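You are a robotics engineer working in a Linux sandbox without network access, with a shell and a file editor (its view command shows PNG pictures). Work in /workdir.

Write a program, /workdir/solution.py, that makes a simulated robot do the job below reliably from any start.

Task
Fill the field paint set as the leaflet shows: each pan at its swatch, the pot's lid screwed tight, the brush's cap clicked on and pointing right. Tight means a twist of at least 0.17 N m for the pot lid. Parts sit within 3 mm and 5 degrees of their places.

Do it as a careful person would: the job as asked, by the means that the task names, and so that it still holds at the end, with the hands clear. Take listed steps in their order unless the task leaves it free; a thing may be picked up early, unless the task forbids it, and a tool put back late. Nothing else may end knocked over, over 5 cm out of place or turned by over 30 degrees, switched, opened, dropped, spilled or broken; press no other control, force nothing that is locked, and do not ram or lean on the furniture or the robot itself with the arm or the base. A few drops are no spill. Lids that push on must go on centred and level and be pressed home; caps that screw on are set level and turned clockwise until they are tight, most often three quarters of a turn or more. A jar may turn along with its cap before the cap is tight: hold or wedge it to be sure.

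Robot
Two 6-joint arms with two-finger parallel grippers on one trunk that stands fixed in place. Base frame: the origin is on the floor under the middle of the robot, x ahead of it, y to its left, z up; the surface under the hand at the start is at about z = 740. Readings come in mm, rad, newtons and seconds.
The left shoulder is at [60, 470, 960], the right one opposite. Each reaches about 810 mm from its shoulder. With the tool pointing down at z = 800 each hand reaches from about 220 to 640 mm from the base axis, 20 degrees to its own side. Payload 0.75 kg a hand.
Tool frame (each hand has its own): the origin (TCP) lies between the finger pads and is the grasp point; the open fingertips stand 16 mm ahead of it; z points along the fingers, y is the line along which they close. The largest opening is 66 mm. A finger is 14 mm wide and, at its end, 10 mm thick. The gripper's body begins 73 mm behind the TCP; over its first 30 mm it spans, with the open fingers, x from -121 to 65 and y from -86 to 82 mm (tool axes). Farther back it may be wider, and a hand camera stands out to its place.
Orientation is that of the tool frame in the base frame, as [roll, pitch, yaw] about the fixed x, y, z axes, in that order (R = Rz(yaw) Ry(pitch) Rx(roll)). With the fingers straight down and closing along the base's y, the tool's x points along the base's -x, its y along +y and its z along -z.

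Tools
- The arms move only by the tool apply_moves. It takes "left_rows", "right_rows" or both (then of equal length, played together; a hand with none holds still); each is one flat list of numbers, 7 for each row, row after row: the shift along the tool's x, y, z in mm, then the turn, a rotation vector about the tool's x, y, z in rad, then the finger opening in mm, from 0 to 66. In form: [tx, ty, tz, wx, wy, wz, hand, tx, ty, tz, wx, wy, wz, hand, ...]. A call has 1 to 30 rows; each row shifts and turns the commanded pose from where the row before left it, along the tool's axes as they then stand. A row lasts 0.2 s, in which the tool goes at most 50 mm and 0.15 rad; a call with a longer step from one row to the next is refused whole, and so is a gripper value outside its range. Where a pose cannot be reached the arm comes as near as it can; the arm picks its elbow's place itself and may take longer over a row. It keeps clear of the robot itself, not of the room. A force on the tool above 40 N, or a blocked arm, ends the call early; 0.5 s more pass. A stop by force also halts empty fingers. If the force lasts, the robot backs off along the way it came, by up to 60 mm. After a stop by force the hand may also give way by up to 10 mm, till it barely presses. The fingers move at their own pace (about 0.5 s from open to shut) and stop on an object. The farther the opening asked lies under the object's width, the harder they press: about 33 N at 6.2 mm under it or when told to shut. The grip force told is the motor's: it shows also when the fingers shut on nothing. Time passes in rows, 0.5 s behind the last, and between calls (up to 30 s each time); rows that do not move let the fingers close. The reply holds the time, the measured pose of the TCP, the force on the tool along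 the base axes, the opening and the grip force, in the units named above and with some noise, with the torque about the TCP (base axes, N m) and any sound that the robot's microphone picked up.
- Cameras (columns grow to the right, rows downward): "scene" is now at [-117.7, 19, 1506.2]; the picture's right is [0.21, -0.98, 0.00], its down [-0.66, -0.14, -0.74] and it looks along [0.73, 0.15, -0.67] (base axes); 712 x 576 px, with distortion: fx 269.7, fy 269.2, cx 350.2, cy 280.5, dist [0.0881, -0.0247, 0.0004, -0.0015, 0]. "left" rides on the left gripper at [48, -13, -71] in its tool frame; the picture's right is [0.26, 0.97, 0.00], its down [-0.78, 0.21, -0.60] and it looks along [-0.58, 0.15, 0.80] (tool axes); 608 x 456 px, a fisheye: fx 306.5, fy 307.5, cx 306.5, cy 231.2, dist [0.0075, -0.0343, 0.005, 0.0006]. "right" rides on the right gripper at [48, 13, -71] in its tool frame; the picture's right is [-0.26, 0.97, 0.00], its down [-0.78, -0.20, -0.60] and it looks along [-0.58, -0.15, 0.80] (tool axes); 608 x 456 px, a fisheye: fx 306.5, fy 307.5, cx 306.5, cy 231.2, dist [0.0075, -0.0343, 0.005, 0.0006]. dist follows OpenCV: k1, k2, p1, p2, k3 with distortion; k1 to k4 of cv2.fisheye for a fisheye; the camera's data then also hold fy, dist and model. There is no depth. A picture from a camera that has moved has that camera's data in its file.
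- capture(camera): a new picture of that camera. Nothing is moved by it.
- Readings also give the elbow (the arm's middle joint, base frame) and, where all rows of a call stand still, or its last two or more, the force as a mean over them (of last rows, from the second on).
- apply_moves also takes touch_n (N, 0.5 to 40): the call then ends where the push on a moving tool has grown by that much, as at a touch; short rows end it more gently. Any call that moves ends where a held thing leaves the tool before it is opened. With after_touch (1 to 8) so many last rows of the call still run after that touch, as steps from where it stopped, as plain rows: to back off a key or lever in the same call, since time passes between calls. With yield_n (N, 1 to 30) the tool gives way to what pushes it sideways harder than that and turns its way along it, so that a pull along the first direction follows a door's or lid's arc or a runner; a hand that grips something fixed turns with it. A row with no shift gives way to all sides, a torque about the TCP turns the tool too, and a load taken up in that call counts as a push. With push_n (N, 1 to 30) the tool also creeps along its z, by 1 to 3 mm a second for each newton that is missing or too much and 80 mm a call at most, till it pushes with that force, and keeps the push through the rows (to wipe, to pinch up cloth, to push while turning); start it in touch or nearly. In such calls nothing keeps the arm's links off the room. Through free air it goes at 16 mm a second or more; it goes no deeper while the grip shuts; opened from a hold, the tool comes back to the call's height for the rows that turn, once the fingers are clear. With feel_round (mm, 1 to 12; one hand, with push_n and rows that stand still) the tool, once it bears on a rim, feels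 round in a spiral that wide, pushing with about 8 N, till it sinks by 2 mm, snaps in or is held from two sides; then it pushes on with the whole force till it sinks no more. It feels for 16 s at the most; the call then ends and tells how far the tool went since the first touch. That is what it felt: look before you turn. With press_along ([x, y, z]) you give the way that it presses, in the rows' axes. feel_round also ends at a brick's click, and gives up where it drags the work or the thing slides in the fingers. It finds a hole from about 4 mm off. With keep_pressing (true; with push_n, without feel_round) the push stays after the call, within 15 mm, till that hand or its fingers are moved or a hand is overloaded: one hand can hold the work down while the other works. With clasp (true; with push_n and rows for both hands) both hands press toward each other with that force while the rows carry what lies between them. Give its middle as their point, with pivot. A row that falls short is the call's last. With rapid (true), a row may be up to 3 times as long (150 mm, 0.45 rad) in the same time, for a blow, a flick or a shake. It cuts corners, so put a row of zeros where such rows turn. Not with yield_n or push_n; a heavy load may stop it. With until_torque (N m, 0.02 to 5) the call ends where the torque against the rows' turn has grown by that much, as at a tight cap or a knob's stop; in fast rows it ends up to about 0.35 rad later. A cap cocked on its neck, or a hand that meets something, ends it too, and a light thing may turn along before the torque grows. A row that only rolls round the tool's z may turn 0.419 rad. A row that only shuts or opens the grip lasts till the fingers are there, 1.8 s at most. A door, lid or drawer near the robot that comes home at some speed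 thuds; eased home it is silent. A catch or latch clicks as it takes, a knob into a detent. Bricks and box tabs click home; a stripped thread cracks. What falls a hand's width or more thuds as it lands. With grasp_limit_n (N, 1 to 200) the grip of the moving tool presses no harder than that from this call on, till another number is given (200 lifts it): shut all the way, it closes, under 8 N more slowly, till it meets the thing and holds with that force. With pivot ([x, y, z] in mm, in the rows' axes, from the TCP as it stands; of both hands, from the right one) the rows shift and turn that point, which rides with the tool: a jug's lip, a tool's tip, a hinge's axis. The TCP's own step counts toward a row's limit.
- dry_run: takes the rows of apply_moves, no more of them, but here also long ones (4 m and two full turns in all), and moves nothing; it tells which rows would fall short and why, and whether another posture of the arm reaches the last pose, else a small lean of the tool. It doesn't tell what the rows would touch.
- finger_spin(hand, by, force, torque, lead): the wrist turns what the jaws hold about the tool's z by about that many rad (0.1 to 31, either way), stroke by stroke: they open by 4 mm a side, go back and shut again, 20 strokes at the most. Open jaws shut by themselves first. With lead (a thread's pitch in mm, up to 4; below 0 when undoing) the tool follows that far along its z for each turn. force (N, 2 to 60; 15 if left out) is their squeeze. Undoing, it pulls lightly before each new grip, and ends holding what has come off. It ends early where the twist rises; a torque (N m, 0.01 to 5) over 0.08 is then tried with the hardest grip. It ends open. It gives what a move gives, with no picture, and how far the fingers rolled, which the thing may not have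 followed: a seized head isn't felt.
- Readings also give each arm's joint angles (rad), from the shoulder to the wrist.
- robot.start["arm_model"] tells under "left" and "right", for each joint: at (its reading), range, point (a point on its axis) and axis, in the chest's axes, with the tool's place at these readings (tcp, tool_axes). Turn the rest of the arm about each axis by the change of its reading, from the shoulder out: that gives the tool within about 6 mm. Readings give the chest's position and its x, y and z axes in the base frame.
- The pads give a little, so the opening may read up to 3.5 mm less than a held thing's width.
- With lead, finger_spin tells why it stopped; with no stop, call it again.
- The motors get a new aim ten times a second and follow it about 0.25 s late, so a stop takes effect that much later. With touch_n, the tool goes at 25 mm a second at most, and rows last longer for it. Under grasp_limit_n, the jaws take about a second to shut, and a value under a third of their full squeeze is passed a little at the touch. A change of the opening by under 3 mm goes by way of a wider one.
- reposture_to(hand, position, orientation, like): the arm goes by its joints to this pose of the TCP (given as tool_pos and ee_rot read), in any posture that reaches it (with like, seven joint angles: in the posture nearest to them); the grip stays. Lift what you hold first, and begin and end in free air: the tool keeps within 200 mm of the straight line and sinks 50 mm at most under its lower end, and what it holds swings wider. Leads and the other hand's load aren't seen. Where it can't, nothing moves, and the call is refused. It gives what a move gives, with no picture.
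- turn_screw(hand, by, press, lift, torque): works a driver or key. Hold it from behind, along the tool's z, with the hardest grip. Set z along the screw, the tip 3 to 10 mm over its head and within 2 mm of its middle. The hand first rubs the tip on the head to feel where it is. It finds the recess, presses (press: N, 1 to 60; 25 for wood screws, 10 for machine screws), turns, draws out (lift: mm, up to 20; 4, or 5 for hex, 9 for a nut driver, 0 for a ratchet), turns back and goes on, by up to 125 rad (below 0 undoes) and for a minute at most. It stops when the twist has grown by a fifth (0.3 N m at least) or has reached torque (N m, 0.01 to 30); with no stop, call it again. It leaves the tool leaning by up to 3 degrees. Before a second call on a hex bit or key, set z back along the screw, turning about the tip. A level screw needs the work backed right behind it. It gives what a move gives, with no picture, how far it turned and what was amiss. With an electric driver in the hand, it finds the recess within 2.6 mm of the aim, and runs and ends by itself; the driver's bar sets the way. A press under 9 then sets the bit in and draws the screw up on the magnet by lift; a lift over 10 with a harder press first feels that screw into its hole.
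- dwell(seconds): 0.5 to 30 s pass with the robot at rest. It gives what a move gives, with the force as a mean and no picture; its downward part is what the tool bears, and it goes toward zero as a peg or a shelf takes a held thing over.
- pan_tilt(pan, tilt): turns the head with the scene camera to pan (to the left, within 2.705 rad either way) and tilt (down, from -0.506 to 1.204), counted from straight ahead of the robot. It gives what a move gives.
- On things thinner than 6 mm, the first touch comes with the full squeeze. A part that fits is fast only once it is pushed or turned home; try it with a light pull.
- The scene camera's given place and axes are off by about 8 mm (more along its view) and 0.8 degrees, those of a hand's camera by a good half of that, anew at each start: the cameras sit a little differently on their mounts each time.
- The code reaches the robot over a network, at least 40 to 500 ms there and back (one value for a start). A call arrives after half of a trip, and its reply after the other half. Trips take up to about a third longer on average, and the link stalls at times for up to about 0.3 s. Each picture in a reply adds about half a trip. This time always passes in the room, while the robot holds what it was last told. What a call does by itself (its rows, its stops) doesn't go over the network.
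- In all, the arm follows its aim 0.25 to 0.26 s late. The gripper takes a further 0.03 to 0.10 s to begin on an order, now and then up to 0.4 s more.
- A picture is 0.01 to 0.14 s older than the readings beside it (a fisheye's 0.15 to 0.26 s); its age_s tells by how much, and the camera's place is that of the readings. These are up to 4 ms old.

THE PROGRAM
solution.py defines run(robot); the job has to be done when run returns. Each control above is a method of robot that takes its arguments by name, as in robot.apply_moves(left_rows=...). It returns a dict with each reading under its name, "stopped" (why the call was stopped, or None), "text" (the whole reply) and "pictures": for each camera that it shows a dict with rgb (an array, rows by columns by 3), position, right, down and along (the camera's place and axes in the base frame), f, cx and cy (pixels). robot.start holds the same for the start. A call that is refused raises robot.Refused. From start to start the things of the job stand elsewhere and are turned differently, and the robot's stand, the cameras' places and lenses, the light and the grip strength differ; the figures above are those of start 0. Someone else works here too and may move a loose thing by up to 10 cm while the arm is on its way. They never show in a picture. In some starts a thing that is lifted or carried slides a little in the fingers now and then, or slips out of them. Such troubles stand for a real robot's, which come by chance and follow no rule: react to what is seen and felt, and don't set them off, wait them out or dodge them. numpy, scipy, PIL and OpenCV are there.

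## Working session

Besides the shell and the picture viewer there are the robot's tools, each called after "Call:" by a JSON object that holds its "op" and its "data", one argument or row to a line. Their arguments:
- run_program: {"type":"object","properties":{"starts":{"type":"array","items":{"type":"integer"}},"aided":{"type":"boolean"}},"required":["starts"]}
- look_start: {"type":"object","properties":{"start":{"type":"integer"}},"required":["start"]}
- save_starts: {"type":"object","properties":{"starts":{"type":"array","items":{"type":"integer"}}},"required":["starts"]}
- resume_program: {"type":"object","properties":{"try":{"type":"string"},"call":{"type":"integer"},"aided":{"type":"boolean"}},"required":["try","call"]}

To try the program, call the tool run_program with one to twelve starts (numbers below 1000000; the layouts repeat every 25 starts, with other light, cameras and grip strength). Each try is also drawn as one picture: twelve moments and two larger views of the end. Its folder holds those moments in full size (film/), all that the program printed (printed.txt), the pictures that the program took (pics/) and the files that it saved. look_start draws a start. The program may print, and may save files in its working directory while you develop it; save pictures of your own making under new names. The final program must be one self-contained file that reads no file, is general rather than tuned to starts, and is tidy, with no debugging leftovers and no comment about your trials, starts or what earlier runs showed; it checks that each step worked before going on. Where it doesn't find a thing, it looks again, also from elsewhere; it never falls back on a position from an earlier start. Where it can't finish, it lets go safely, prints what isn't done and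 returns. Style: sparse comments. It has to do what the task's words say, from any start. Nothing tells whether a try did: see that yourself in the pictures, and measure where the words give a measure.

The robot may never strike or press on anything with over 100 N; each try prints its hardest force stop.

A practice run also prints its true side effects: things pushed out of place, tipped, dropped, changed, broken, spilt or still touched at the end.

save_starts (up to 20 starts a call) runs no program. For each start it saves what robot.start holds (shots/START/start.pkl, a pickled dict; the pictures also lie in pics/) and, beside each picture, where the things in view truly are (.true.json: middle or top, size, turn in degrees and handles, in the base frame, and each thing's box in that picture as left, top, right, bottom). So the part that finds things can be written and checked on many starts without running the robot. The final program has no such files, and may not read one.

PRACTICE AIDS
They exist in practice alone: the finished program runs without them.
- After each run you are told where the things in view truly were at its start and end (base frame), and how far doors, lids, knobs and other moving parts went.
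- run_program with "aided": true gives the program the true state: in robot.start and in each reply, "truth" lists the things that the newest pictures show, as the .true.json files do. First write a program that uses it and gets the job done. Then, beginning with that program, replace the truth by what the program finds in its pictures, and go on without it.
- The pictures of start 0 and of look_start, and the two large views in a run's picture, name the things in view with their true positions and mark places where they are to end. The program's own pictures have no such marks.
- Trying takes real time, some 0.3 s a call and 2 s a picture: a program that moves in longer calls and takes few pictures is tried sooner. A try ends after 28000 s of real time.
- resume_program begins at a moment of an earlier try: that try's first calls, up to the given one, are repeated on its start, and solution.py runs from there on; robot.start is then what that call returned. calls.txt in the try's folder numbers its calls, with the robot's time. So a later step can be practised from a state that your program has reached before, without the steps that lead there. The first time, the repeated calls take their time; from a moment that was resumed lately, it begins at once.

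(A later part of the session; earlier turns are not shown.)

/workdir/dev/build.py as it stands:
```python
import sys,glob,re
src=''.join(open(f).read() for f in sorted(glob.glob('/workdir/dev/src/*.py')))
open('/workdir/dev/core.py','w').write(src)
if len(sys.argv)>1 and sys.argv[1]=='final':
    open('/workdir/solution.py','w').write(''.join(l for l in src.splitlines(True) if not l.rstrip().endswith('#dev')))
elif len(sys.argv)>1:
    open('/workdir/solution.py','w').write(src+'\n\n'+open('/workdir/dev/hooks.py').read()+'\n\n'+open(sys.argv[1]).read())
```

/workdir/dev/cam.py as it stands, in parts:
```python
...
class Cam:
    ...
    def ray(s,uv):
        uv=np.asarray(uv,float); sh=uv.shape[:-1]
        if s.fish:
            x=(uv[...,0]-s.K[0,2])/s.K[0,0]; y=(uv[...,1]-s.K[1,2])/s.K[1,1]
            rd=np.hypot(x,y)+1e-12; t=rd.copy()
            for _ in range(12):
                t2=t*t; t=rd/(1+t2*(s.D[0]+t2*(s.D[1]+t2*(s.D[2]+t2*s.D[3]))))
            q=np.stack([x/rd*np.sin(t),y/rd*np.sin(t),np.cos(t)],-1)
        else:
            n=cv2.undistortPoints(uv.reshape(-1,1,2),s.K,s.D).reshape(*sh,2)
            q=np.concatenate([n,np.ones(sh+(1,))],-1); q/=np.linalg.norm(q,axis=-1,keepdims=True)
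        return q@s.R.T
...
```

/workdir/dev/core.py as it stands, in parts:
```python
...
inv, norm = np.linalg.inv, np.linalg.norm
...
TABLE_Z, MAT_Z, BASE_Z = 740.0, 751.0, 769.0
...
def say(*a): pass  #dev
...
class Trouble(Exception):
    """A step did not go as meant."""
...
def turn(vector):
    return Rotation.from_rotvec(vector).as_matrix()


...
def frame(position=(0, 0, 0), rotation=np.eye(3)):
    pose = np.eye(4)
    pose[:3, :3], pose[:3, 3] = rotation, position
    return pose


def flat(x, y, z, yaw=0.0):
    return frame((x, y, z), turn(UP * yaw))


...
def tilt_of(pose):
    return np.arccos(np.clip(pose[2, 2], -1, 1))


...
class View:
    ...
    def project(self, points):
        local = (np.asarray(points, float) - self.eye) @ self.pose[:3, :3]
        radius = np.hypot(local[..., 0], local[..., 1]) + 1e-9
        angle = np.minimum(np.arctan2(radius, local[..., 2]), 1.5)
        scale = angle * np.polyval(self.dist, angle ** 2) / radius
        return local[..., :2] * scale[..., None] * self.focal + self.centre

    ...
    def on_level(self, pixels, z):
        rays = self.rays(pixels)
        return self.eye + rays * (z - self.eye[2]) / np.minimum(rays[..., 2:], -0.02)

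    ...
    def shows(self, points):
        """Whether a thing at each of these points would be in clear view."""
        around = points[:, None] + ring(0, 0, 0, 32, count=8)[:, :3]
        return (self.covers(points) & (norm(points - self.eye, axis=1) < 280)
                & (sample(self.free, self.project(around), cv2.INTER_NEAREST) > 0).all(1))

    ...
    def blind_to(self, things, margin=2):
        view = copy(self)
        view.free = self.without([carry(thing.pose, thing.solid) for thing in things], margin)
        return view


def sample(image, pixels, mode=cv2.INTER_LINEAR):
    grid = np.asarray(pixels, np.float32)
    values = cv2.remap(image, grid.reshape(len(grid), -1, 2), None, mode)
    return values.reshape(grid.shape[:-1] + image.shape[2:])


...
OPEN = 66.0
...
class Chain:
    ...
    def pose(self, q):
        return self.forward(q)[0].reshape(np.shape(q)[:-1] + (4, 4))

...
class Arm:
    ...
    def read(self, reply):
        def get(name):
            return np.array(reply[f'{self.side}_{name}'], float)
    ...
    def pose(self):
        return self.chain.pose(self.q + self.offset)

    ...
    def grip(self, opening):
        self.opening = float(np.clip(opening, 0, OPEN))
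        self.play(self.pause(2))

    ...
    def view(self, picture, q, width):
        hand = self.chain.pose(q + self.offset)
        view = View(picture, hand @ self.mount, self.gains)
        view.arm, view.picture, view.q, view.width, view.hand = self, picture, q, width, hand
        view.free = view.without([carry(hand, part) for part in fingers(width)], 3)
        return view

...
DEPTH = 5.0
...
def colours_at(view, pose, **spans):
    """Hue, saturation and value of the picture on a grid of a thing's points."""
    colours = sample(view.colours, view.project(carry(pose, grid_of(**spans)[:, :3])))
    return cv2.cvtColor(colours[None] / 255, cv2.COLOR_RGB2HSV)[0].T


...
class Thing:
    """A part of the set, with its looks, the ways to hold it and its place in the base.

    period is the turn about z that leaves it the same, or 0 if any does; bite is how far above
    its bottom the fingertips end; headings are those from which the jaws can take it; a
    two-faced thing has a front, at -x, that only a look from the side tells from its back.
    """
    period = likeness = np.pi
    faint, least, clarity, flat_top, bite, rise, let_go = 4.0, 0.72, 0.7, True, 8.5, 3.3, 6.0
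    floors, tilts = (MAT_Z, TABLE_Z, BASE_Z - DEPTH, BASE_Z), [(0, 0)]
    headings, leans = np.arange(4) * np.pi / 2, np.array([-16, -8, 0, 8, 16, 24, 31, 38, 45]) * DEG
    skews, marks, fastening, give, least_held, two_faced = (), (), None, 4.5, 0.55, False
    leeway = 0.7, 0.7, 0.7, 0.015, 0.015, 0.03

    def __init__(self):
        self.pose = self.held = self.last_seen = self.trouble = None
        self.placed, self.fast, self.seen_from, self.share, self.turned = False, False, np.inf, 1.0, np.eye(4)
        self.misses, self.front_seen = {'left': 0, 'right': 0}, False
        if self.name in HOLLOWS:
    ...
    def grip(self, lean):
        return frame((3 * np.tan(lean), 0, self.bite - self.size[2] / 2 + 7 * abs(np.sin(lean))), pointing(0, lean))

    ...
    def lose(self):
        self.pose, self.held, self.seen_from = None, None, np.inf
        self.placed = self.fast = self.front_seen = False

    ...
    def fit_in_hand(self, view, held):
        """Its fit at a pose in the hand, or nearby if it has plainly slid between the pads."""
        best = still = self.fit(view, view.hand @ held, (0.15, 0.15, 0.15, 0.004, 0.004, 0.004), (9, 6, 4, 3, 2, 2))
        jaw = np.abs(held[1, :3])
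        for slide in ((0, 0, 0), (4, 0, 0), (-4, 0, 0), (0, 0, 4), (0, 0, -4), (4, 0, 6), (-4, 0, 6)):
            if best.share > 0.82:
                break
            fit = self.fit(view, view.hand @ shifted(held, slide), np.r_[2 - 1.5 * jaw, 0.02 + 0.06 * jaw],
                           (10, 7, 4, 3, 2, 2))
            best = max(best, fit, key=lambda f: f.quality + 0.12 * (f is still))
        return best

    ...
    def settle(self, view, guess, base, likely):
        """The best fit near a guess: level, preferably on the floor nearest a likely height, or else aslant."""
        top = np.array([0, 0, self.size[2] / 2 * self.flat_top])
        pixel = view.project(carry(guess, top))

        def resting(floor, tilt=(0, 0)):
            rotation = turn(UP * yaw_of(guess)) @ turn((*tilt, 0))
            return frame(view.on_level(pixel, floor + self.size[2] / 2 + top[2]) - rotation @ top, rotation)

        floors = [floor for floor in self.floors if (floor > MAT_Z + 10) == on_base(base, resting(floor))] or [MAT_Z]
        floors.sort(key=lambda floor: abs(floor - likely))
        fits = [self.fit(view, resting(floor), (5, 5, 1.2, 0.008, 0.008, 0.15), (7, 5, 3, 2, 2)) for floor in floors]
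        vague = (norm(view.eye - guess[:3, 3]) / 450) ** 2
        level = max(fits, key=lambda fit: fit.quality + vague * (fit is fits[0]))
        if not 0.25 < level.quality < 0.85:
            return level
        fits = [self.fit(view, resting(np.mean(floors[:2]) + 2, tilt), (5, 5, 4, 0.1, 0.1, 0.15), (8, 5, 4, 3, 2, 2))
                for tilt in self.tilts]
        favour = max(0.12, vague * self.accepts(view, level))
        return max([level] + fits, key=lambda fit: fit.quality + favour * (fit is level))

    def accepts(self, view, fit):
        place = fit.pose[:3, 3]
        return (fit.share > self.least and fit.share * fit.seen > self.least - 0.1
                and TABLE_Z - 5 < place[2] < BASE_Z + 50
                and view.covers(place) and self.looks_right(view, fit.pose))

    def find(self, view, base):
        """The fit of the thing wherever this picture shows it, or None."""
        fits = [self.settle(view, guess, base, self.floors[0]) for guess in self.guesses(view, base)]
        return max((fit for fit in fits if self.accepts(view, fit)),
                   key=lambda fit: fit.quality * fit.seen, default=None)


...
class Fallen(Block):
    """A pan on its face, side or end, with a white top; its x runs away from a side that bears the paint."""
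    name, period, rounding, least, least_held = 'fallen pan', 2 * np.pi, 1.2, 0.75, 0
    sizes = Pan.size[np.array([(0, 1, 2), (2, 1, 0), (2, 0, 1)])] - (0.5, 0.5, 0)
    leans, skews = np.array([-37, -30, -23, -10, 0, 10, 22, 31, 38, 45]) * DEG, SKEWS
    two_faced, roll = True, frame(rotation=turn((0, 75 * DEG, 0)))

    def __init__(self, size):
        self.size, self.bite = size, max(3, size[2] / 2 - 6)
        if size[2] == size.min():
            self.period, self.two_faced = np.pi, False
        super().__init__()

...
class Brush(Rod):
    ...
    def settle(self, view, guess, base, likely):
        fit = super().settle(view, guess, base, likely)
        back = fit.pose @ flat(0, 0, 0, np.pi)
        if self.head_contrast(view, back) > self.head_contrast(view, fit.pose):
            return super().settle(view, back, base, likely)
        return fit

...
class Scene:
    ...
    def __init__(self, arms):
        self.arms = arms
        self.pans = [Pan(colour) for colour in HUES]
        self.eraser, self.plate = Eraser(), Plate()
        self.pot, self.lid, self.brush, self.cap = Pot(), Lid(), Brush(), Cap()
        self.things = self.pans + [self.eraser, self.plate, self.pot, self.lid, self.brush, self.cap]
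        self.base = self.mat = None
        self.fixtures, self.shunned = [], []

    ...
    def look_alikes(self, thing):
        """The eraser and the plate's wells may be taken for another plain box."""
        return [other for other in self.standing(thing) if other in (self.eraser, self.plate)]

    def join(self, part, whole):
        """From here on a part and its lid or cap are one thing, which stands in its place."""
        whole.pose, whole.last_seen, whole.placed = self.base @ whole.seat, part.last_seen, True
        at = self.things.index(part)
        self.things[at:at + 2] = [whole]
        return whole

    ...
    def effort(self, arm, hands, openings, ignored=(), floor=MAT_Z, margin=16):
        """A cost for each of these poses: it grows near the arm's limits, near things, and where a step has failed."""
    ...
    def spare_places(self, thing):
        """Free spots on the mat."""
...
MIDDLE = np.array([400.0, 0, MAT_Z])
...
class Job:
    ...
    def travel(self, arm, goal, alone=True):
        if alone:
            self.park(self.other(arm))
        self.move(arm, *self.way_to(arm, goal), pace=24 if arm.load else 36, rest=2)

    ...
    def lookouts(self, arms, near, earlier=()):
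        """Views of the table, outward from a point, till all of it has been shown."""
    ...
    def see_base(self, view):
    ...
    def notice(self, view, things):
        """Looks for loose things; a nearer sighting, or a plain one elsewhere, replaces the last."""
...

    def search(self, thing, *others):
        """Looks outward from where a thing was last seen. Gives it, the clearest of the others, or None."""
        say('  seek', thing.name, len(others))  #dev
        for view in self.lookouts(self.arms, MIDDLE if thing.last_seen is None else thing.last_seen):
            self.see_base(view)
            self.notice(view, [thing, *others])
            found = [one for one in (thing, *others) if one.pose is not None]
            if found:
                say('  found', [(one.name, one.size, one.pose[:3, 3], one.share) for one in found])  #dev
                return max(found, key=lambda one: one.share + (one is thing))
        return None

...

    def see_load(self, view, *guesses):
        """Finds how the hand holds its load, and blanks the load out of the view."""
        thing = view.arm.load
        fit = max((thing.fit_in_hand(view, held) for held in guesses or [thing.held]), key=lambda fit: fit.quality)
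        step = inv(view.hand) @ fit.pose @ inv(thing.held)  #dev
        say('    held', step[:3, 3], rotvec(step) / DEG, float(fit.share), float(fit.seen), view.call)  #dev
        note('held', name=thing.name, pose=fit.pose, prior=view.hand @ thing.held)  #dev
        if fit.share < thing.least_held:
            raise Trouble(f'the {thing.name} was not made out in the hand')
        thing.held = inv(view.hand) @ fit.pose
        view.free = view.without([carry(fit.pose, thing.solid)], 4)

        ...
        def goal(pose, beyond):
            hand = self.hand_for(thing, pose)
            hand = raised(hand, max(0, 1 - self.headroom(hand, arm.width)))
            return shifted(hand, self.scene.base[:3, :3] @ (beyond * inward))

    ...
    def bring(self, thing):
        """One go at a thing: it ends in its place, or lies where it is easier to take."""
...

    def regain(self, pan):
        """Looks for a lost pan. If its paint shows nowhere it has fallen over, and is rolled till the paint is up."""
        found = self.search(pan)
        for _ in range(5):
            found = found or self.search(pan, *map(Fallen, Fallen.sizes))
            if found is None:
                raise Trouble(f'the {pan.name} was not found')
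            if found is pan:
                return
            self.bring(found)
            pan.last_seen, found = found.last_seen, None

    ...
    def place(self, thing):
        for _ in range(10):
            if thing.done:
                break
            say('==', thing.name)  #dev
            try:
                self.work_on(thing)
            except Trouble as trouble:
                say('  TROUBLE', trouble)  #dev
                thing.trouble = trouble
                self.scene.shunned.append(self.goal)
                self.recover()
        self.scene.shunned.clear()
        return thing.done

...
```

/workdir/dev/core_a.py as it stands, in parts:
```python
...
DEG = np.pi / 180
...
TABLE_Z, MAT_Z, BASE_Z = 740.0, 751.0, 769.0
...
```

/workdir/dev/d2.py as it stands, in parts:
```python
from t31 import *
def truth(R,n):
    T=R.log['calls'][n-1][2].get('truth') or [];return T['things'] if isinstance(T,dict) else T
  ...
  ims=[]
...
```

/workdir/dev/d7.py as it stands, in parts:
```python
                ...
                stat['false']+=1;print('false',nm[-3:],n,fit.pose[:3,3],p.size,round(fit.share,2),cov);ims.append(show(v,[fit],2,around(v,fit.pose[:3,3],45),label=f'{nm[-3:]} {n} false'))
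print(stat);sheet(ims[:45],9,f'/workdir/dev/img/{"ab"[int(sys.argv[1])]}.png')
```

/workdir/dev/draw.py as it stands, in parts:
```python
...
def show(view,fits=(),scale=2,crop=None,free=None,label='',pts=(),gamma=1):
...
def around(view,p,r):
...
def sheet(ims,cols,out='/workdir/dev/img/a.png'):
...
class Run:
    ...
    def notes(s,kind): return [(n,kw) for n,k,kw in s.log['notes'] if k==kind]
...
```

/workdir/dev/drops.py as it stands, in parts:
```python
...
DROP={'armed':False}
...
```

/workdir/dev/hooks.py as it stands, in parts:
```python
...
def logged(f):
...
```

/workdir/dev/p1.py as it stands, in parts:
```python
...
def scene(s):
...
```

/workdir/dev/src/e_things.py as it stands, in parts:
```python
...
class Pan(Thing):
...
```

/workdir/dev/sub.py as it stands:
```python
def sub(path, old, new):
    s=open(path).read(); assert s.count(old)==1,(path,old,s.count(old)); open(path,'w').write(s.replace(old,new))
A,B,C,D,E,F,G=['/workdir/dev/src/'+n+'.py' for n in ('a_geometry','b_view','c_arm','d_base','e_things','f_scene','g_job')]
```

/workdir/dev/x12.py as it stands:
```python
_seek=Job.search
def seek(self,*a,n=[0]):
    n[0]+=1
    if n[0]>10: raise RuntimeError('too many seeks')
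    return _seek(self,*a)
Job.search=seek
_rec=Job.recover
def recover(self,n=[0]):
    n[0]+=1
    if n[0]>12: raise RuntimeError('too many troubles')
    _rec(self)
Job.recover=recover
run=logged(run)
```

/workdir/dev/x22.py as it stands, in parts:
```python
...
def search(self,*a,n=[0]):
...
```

```bash
cd /workdir/dev; export OMP_NUM_THREADS=1 OPENBLAS_NUM_THREADS=1; cat > d10.py <<'E'
from d2 import *
import re,sys
ims=[]
for f in sorted(glob.glob(f'/workdir/runs/{sys.argv[1]}_*/log.txt')):
    nm=f.split('/')[-2];R=None;L=open(f).read().splitlines()
    for i,l in enumerate(L):
        if 'spot fallen' in l:
            n=int(l.split()[0]);R=R or Run(nm);T=[t for t in truth(R,n) if 'pan' in t['name'] and t['tilt']>60]
            if not T or 'set down' in ''.join(x for x in L[i-4:i]): continue
            v=R.view(n);s=scene(R,n);t=T[0];h=np.ptp(t['foot_top_z']);size=min(Fallen.sizes,key=lambda z:abs(z[2]-h)) if t['tilt']<100 else Fallen.sizes[0]
            x=re.findall(r'-?\d+\.?\d*',l.split('fallen pan')[1]);x=list(map(float,x));p=Fallen(size)
            fit=p.settle(v,flat(*x[:3],x[3]*DEG),s.base,MAT_Z);ok=p.accepts(v,fit)
            _, sat, val = colours_at(v, fit.pose, x=(-3, 0, 3), y=(-6, 0, 6), z=[size[2] / 2])
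            if not ok:
                print(nm[-3:],n,fit.pose[:3,3]-t['centre'],size[2],x[5:],np.array([fit.share,fit.seen,sat.max(),val.min()/v.brightness]))
                ims.append(show(v,[fit],2,around(v,t['centre'],65),label=f'{nm[-3:]} {n}'))
sheet(ims,6)
E
timeout 500 python3 d10.py 042
```

```text
300 201 [-2.79  2.94  0.86] 19.0 [0.67, 1.0] [0.67 1.   0.18 0.87]
300 349 [-0.51  2.47 -0.31] 19.0 [0.71, 1.0] [0.71 1.   0.16 1.03]
302 140 [-0.37  1.61  0.89] 19.0 [0.68, 1.0] [0.65 1.   0.   1.  ]
302 164 [-0.01  1.75  0.93] 19.0 [0.72, 1.0] [0.75 1.   0.01 1.  ]
302 318 [  1.5   -0.19 -16.46] 13.0 [0.86, 1.0] [0.65 1.   0.12 1.05]
305 218 [ 5.64 -2.37  4.  ] 13.0 [0.81, 1.0] [0.71 1.   0.11 0.9 ]
305 220 [ 5.44 -1.24 -3.76] 13.0 [0.73, 1.0] [0.51 1.   0.15 0.69]
305 286 [ 4.67 -1.44  0.54] 19.0 [0.86, 1.0] [0.71 1.   0.1  1.08]
305 305 [ 2.42 -6.29 -0.27] 19.0 [0.3, 1.0] [0.33 1.   0.28 0.89]
305 419 [ 2.47 -7.01 -0.05] 19.0 [0.25, 1.0] [0.36 1.   0.28 0.9 ]
305 546 [ 4.4  -1.69  2.22] 19.0 [0.72, 1.0] [0.72 1.   0.11 0.93]
305 550 [ 5.82 -0.75  0.55] 19.0 [0.61, 1.0] [0.62 1.   0.11 1.08]
305 552 [  1.91 -10.35  -1.58] 19.0 [0.77, 1.0] [0.52 1.   0.14 0.93]
305 554 [ 2.77 -8.04 -1.46] 19.0 [0.25, 1.0] [0.71 1.   0.14 0.79]
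305 556 [ 5.05 -1.83  0.67] 19.0 [0.72, 1.0] [0.72 1.   0.11 0.91]
305 560 [ 5.82 -0.44  0.22] 19.0 [0.71, 1.0] [0.72 1.   0.11 1.07]
318 398 [-9.06 -3.81 -1.84] 19.0 [0.48, 1.0] [0.41 1.   0.91 0.62]
```

View /workdir/dev/img/a.png

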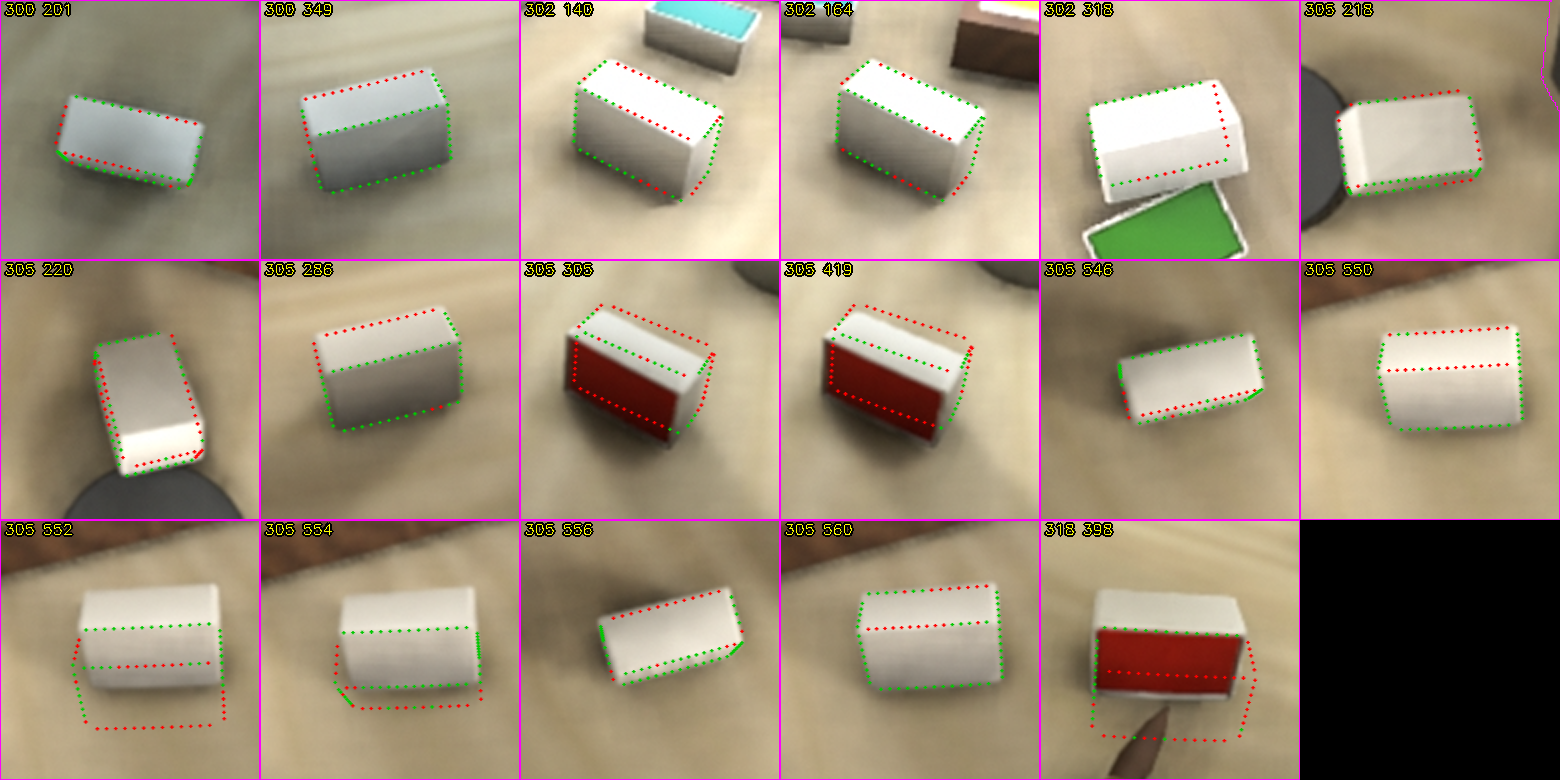

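```bash
cd /workdir/dev; awk '$1>=179 && $1<=195' ../runs/042_start300/log.txt | cut -c1-150; awk '$1>=246 && $1<=260' ../runs/042_start305/log.txt | cut -c1-150;  awk '$1>=286 && $1<=294' ../runs/042_start305/log.txt | cut -c1-150; awk '$1>=144 && $1<=154' ../runs/042_start302/log.txt | cut -c1-150; awk '$1>=130 && $1<=200' ../runs/042_start318/log.txt | grep -v base | cut -c1-150
```

```text
179  318s     spot fallen pan [488.34 231.52 762.7 ] 89.06 3.02 0.79 1.00
179  318s paint 0.28
179  319s   plan fallen pan left 15.85 lean 23.00 skew 0.00 None
181  321s     spot fallen pan [489.7  228.48 758.95] 90.34 4.01 0.89 1.00
181  323s   plan fallen pan left 14.55 lean 23.00 skew 0.00 None
185  326s     aim [ 0.21  0.1  -0.41] [-0.41 -0.2  -0.19]
185  326s     at grip [-0.05  0.2   0.42] -0.41 [1.1 0.  1. ]
186  327s     width 28.80 29.50
188  330s     held [ 3.61 -0.01 -3.84] [0.08 4.24 0.01] 0.79 0.55 188
188  334s   set down fallen pan [487.54 246.88 760.5 ] 112.50
195  343s     spot fallen pan [489.09 246.57 760.44] 112.98 0.28 0.74 1.00
195  343s   seek purple pan 3
246  428s     base [396.28  57.48 769.1 ] -91.07 0.18 0.82 449
246  429s   found [('fallen pan', array([18.5, 29.5, 13. ]), array([ 379.99, -111.63,  756.51]), np.float64(0.8840579710144928)), ('fallen pan', array
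246  431s   plan fallen pan right 12.17 lean 23.00 skew 0.00 None
248  434s     spot fallen pan [ 380.33 -112.48  753.11] -179.78 4.06 1.00 1.00
248  436s   plan fallen pan right 10.44 lean 23.00 skew 0.00 None
252  441s     aim [0.31 0.82 2.12] [ 0.13 -0.12  0.  ]
253  443s     aim [0.47 0.76 2.11] [ 0.24 -0.   -0.21]
254  445s     aim [ 0.09 -1.09  2.13] [-0.25  0.03 -0.03]
255  446s     aim [-0.21 -0.12  2.32] [ 0.02 -0.01  0.04]
256  448s     aim [0.4  1.27 2.22] [ 0.24 -0.12 -0.15]
256  448s     at grip [ 0.35  1.37 -2.16] 2.22 [-3.3 -4.1  9.1]
257  449s     width 28.90 29.50
259  452s     held [ 0.82 -0.19 -2.73] [ 0.41  7.71 -0.1 ] 0.95 0.62 259
259  456s   set down fallen pan [ 378.75 -111.97  757.5 ] -112.50
286  497s     spot fallen pan [ 350.13 -109.78  763.28] 176.31 4.27 0.86 1.00
286  497s paint 0.19
286  499s   plan fallen pan right 15.90 lean 23.00 skew 0.00 None
288  501s     spot fallen pan [ 354.3  -111.58  757.33] 178.58 5.86 1.00 1.00
288  503s   plan fallen pan right 14.65 lean 23.00 skew 0.00 None
290  505s     at grip [ 1.42 -1.38 -0.64] 1.13 [-2.6 -3.2  3.5]
291  506s     width 29.30 29.50
293  509s     held [ 4.38  0.06 -5.76] [-0.64  4.97  0.5 ] 0.82 0.55 293
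293  512s   set down fallen pan [ 378.75 -111.97  760.5 ] -112.50
144  275s     spot fallen pan [511.53  83.57 761.77] 90.58 3.27 0.83 1.00
144  275s paint 0.26
144  279s   plan fallen pan left 30.62 lean 10.00 skew 0.00 [487.27  81.69]
146  281s     spot fallen pan [512.28  81.76 760.11] 90.54 0.28 0.77 1.00
146  285s   plan fallen pan left 30.04 lean 10.00 skew 0.00 [487.27  81.69]
150  288s     aim [ 0.47 -0.31 -0.08] [-0.17 -0.03 -0.07]
150  288s     at grip [-0.3   0.47  0.14] -0.08 [ 3.3 -3.2  0.1]
151  289s     width 28.90 29.50
153  291s     held [ 1.2   0.   -1.89] [-0.07 -1.06  0.06] 0.90 0.57 153
153  291s   set down fallen pan [487.27  81.69 760.5 ] 67.50
130  267s     spot fallen pan [477.74 133.75 758.  ] 43.08 3.72 0.93 1.00
130  267s paint 0.90
130  272s   plan fallen pan left 33.03 lean 10.00 skew 0.00 [468.28 151.34]
132  275s     spot fallen pan [476.49 133.89 758.18] 44.34 13.67 0.94 1.00
132  281s   plan fallen pan left 32.58 lean 23.00 skew 0.00 [468.28 151.34]
136  285s     aim [0.8  0.39 0.91] [-0.06 -0.28 -0.13]
136  285s     at grip [-0.69 -0.34 -1.03] 0.91 [-2.3  1.9  1.5]
137  286s     width 28.90 29.50
139  288s     held [-1.    0.04 -0.63] [ 0.65 -3.84 -1.5 ] 0.97 0.54 139
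139  288s   set down fallen pan [468.28 151.34 760.5 ] 22.50
146  294s     spot fallen pan [467.03 150.54 759.53] 20.44 0.03 0.49 1.00
146  294s   seek red pan 3
148  298s   found [('fallen pan', array([12.5, 29.5, 19. ]), array([463.56, 149.02, 760.8 ]), np.float64(1.0)), ('fallen pan', array([12.5, 18.5, 30. 
150  301s     spot fallen pan [468.34 150.13 757.98] 21.11 3.48 0.91 1.00
150  301s paint 0.89
150  304s   plan fallen pan left 24.53 lean 38.00 skew 0.00 None
152  307s     spot fallen pan [466.75 151.91 758.93] 23.76 2.67 0.87 1.00
152  310s   plan fallen pan left 27.13 lean 30.00 skew 0.00 None
154  314s     spot fallen pan [465.65 150.76 759.76] 23.23 0.02 0.43 1.00
156  318s     spot fallen pan [468.83 150.15 757.71] 20.88 3.37 0.96 1.00
156  318s paint 0.88
156  321s   plan fallen pan left 28.15 lean 30.00 skew 0.00 None
158  325s     spot fallen pan [465.59 150.48 759.61] 22.89 0.03 0.61 1.00
160  329s     spot fallen pan [468.16 150.14 757.72] 20.71 3.46 0.99 1.00
160  329s paint 0.89
160  333s   plan fallen pan left 28.00 lean 30.00 skew 0.00 None
162  336s     spot fallen pan [465.5  149.72 760.68] 11.56 0.10 0.39 1.00
164  340s     spot fallen pan [468.21 150.22 757.81] 20.74 3.60 0.91 1.00
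164  340s paint 0.89
164  343s   plan fallen pan left 27.96 lean 30.00 skew 0.00 None
166  347s     spot fallen pan [465.6 150.5 759.4] 23.52 0.06 0.54 1.00
168  351s     spot fallen pan [468.29 149.93 757.96] 21.00 3.51 0.93 1.00
168  351s paint 0.89
168  354s   plan fallen pan left 28.35 lean 30.00 skew 0.00 None
170  358s     spot fallen pan [465.59 150.6  759.7 ] 23.17 0.02 0.51 1.00
170  359s   TROUBLE the fallen pan was not seen at rest
172  360s == red pan
172  360s   plan red pan left 3.25 lean 8.00 skew 0.00 None
174  363s     spot red pan [452.92 143.81 757.5 ] 22.36 0.00 0.00 1.00
174  363s   seek red pan 0
190  384s   found [('red pan', array([19., 30., 13.]), array([459.78, 146.85, 752.35]), np.float64(1.0))]
190  384s   plan red pan left 4.03 lean 8.00 skew 0.00 None
192  387s     spot red pan [459.77 147.95 757.36] 24.48 0.01 0.02 1.00
192  387s   seek red pan 0
198  394s   found [('red pan', array([19., 30., 13.]), array([460.88, 146.16, 750.68]), np.float64(1.0))]
198  395s   plan red pan left 3.76 lean 8.00 skew 0.00 None
200  397s     spot red pan [462.17 147.79 746.27] 16.54 0.00 0.07 1.00
200  397s   seek red pan 0
```

```bash
cd /workdir/dev; export OMP_NUM_THREADS=1 OPENBLAS_NUM_THREADS=1; cat > d11.py <<'E'
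from d2 import *
import re
cases=[]
for f in sorted(glob.glob('/workdir/runs/042_*/log.txt')):
    nm=f.split('/')[-2];R=None
    for l in open(f):
        if 'spot fallen' in l:
            n=int(l.split()[0]);R=R or Run(nm);T=[t for t in truth(R,n) if 'pan' in t['name'] and t['tilt'] in(90,180) and t['centre'][2]<767]
            x=list(map(float,re.findall(r'-?\d+\.?\d*',l.split('fallen pan')[1])))
            if not T or x[5]<0.6: continue
            h=np.ptp(T[0]['foot_top_z']);k=int(np.argmin(np.abs(np.array([13,19,30])-h)));v=R.view(n)
            c=v.on_level(v.project(np.array(x[:3])),MAT_Z+(13,19,30)[k]/2);cases.append((v,k,flat(*c,x[3]*DEG)))
print(len(cases),[sum(c[1]==k for c in cases) for k in range(3)])
S=Pan.size[np.array([(0, 1, 2), (2, 1, 0), (2, 0, 1)])]
for rounding,shrink in product((0.3,0.8,1.3),(-0.3,0,0.3,0.6)):
    Fallen.rounding=rounding;o=[]
    for v,k,g in cases:
        p=Fallen(S[k]-shrink);a=p.fit(v,g,(5,5,1.2,.008,.008,.15),(7,5,3,2,2));b=p.fit(v,g,(5,5,4,.1,.1,.15),(8,5,4,3,2,2))
        o.append((a.share,a.quality,b.quality,b.pose[2,3]-g[2,3],tilt_of(b.pose)/DEG))
    o=np.array(o);print(rounding,shrink,o.mean(0),'min share',np.percentile(o[:,0],(0,10)),'z sd',o[:,3].std().round(2))
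E
timeout 550 python3 d11.py
```

```text
54 [10, 44, 0]
0.3 -0.3 [ 0.78  0.66  0.76 -5.56  3.95] min share [0.3  0.62] z sd 2.03
0.3 0 [ 0.77  0.65  0.75 -4.16  3.54] min share [0.29 0.64] z sd 2.12
0.3 0.3 [ 0.77  0.65  0.77 -2.96  3.72] min share [0.23 0.64] z sd 1.86
0.3 0.6 [ 0.76  0.64  0.76 -1.55  4.15] min share [0.45 0.6 ] z sd 1.97
0.8 -0.3 [ 0.78  0.67  0.78 -4.7   3.14] min share [0.32 0.61] z sd 1.89
0.8 0 [ 0.8   0.67  0.78 -3.47  3.65] min share [0.25 0.67] z sd 1.97
0.8 0.3 [ 0.8   0.67  0.77 -2.21  3.83] min share [0.3  0.64] z sd 2.1
0.8 0.6 [ 0.77  0.66  0.76 -0.85  3.67] min share [0.27 0.59] z sd 2.32
1.3 -0.3 [ 0.82  0.69  0.79 -4.14  3.04] min share [0.34 0.71] z sd 2.27
1.3 0 [ 0.83  0.7   0.79 -2.68  3.06] min share [0.32 0.7 ] z sd 2.15
1.3 0.3 [ 0.79  0.69  0.77 -1.38  3.22] min share [0.25 0.63] z sd 2.18
1.3 0.6 [ 0.77  0.67  0.76 -0.14  3.59] min share [0.43 0.53] z sd 2.4
```

```bash
cd /workdir/dev; export OMP_NUM_THREADS=1 OPENBLAS_NUM_THREADS=1; cat > p47.py <<'E'
from sub import *
sub(E,"'fallen pan', 2 * np.pi, 1.2, 0.75, 0\n    sizes = Pan.size[np.array([(0, 1, 2), (2, 1, 0), (2, 0, 1)])] - (0.5, 0.5, 0)\n",
"'fallen pan', 2 * np.pi, 1.3, 0.64, 0\n    sizes, slides, levelness = Pan.size[np.array([(0, 1, 2), (2, 1, 0), (2, 0, 1)])], (), 0.28\n")
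sub(E,"        for slide in ((0, 0, 0), (4, 0, 0), (-4, 0, 0), (0, 0, 4), (0, 0, -4), (4, 0, 6), (-4, 0, 6)):\n","        for slide in self.slides:\n")
sub(E,"    floors, tilts = (MAT_Z, TABLE_Z, BASE_Z - DEPTH, BASE_Z), [(0, 0)]\n","    floors, tilts, levelness = (MAT_Z, TABLE_Z, BASE_Z - DEPTH, BASE_Z), [(0, 0)], 0.12\n    slides = (0, 0, 0), (4, 0, 0), (-4, 0, 0), (0, 0, 4), (0, 0, -4), (4, 0, 6), (-4, 0, 6)\n")
sub(E,"favour = max(0.12, vague","favour = max(self.levelness, vague")
s=open(G).read()
old=s[s.index("    def search(self, thing, *others):"):s.index("    def see_load(")]
sub(G,old,'''    def seek(self, thing, *guises):
        """Looks outward from where a thing was last seen. Gives the clearest guise that it shows in, or itself."""
        say('  seek', thing.name, len(guises))  #dev
        for view in self.lookouts(self.arms, MIDDLE if thing.last_seen is None else thing.last_seen):
            self.see_base(view)
            self.notice(view, [thing, *guises])
            seen = [guise for guise in guises if guise.pose is not None]
            if seen:
                say('  found', [(one.size[2], one.pose[:3, 3], float(one.share)) for one in seen])  #dev
                thing.lose()
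                return max(seen, key=lambda guise: guise.share)
            if thing.pose is not None:
                return thing
        raise Trouble(f'the {thing.name} was not found')

''')
s=open(G).read()
old=s[s.index("    def regain(self, pan):"):s.index("    def recover(")]
sub(G,old,'''    def regain(self, pan):
        """Looks for a lost pan; if it has fallen over, it is rolled a quarter turn toward paint side up."""
        found = self.seek(pan, *map(Fallen, Fallen.sizes))
        if found is not pan:
            try:
                self.bring(found)
            finally:
                pan.lose()
                pan.last_seen = found.last_seen

''')
sub(G,"        for _ in range(10):\n            if thing.done:","        for _ in range(12):\n            if thing.done:")
E
python3 p47.py; python3 build.py; sed -i 's/Job.search/Job.seek/g' x12.py x22.py
cat > d12.py <<'E'
# fallen pans in all sorts of views, with the look-alikes masked
from d2 import *
import sys
ims=[];stat={'views':0,'seen':0,'hit':0,'shape':0,'false':0}
for f in sorted(glob.glob('/workdir/runs/04[12]_*/log.txt'))[int(sys.argv[1])::2]:
    nm=f.split('/')[-2];R=Run(nm)
    n0=[n for n,kw in R.notes('scene') if kw['fixtures']][0]
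    for n in [n for n in R.views if n>n0][::3]:
        v=R.view(n);s=scene(R,n);T=[t for t in truth(R,n) if 'pan' in t['name'] and t['tilt']>60]
        if any([kw for m,kw in R.notes('scene') if m<=n][-1]['loads']) or v.width<60: continue
        stat['views']+=1;v=v.blind_to(s.look_alikes(None),0)
        fits=[(fit,p) for p in map(Fallen,Fallen.sizes) for fit in [p.find(v,s.base)] if fit]
        stat['seen']+=any(v.shows(np.array([t['centre']]))[0] for t in T)
        if not fits: continue
        fit,p=max(fits,key=lambda x:x[0].share)
        own=[t for t in T if norm(v.project(fit.pose[:3,3])-v.project(np.array(t['centre'])))<25]
        if not own: kind='false'
        else:
            t=own[0];stat['hit']+=1;h=13 if t['tilt']>120 else min((19,30),key=lambda k:abs(k+3-np.ptp(t['foot_top_z'])))
            if p.size[2]==h and abs(fit.pose[2,3]-t['centre'][2])<5: continue
            kind='shape'
        stat[kind]+=1;print(kind,nm,n,fit.pose[:3,3],p.size,round(fit.share,2),round(fit.quality,2),own and (t['centre'],h),round(norm(v.eye-fit.pose[:3,3])));ims.append(show(v,[fit],2,around(v,fit.pose[:3,3],45),label=f'{nm[-3:]} {n} {kind}'))
print(stat);sheet(ims[:45],9,f'/workdir/dev/img/{"ab"[int(sys.argv[1])]}.png')
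E
timeout 570 python3 d12.py 0 > o1.txt & timeout 570 python3 d12.py 1 > o2.txt; wait; cat o1.txt o2.txt
```

```text
false 042_start300 137 [ 377.88 -160.83  763.37] [13. 19. 30.] 0.7 0.66 [] 221
shape 042_start300 201 [483.82 245.84 766.35] [13. 19. 30.] 0.89 0.86 ([492.0, 244.0, 760.0], 19) 131
false 042_start300 389 [582.   -15.75 756.96] [19. 30. 13.] 0.64 0.53 [] 229
shape 042_start305 139 [ 436.04 -104.31  757.48] [13. 30. 19.] 0.75 0.68 ([428.0, -100.0, 763.0], 13) 305
shape 042_start305 215 [ 436.75 -103.12  757.62] [19. 30. 13.] 0.71 0.54 ([428.0, -100.0, 763.0], 13) 258
shape 042_start305 228 [ 434.63 -101.52  757.78] [19. 30. 13.] 0.78 0.66 ([428.0, -100.0, 763.0], 13) 293
shape 042_start305 364 [ 379.97 -110.62  757.99] [19. 30. 13.] 0.96 0.79 ([375.0, -109.0, 760.0], 19) 235
shape 042_start305 416 [ 377.09 -109.58  764.76] [13. 19. 30.] 0.87 0.8 ([375.0, -109.0, 760.0], 19) 222
{'views': 195, 'seen': 38, 'hit': 55, 'shape': 6, 'false': 2}
shape 041_start308 190 [ 459.27 -122.95  765.84] [13. 19. 30.] 0.98 0.83 ([471.0, -105.0, 757.0], 13) 296
shape 041_start308 261 [ 459.43 -122.95  765.81] [13. 19. 30.] 0.94 0.83 ([471.0, -105.0, 757.0], 13) 295
false 042_start302 111 [ 219.42 -270.46  765.53] [13. 19. 30.] 0.65 0.52 [] 271
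shape 042_start302 257 [ 527.11 -179.21  766.75] [13. 19. 30.] 0.91 0.82 ([532.0, -177.0, 763.0], 13) 228
false 042_start302 282 [338.83  77.72 757.63] [19. 30. 13.] 0.67 0.51 [] 245
shape 042_start302 315 [ 532.53 -178.28  756.73] [19. 30. 13.] 0.86 0.75 ([532.0, -177.0, 763.0], 13) 243
shape 042_start318 286 [458.33 151.94 765.54] [13. 19. 30.] 0.76 0.62 ([465.0, 149.0, 760.0], 19) 228
false 042_start318 330 [219.82 -65.8  757.61] [19. 30. 13.] 0.86 0.68 [] 305
{'views': 152, 'seen': 29, 'hit': 37, 'shape': 5, 'false': 3}
```

```bash
cd /workdir/dev; export OMP_NUM_THREADS=1 OPENBLAS_NUM_THREADS=1; cat > p48.py <<'E'
from sub import *
sub(G,"if guise.pose is not None]","if guise.pose is not None and guise.share > 0.72]")
E
python3 p48.py
cat drops.py > x23.py; cat >> x23.py <<'E'
_take=Job.take; DONE=set(); CHOSEN=[]
def take(self,arm,thing,grip):
    _take(self,arm,thing,grip)
    if thing in CHOSEN and thing not in DONE:
        DONE.add(thing)
        if not isinstance(thing,Pan): DROP['armed']=True; return
        spots=self.scene.spare_places(thing); spots=spots[np.argsort(norm(spots-self.scene.base[:3,3],axis=1))[:30]]
        for _ in range(200):
            h=arm.pose; goal=frame(np.r_[random.choice(spots)[:2],random.uniform(800,830)],h[:3,:3]@turn((0,random.choice((-1,1))*random.uniform(45,70)*DEG,0)))
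            if self.scene.effort(arm,goal[None],30)[0]<15: break
        self.travel(arm,goal); arm.grip(arm.width+12); arm.grip(OPEN)
        T=arm.robot.capture(camera='scene').get('truth') or []; T=T['things'] if isinstance(T,dict) else T
        say('  DROP',thing.name,[(t['centre'],t['yaw'],t['tilt']) for t in T if thing.name.split()[0] in t['name']])
        raise Trouble('dropped')
Job.take=take
_fill=Job.fill
def fill(self):
    s=self.scene
    if not CHOSEN: CHOSEN.extend(random.sample(s.pans,2)+random.sample([s.eraser,s.plate,s.lid,s.brush,s.cap],3))
    _fill(self)
Job.fill=fill
_s=Job.seek
def seek(self,*a,n=[0]):
    n[0]+=1
    if n[0]>26: raise RuntimeError('too many seeks')
    return _s(self,*a)
Job.seek=seek
run=logged(run)
E
python3 build.py x23.py
```

```text
(no output)
```

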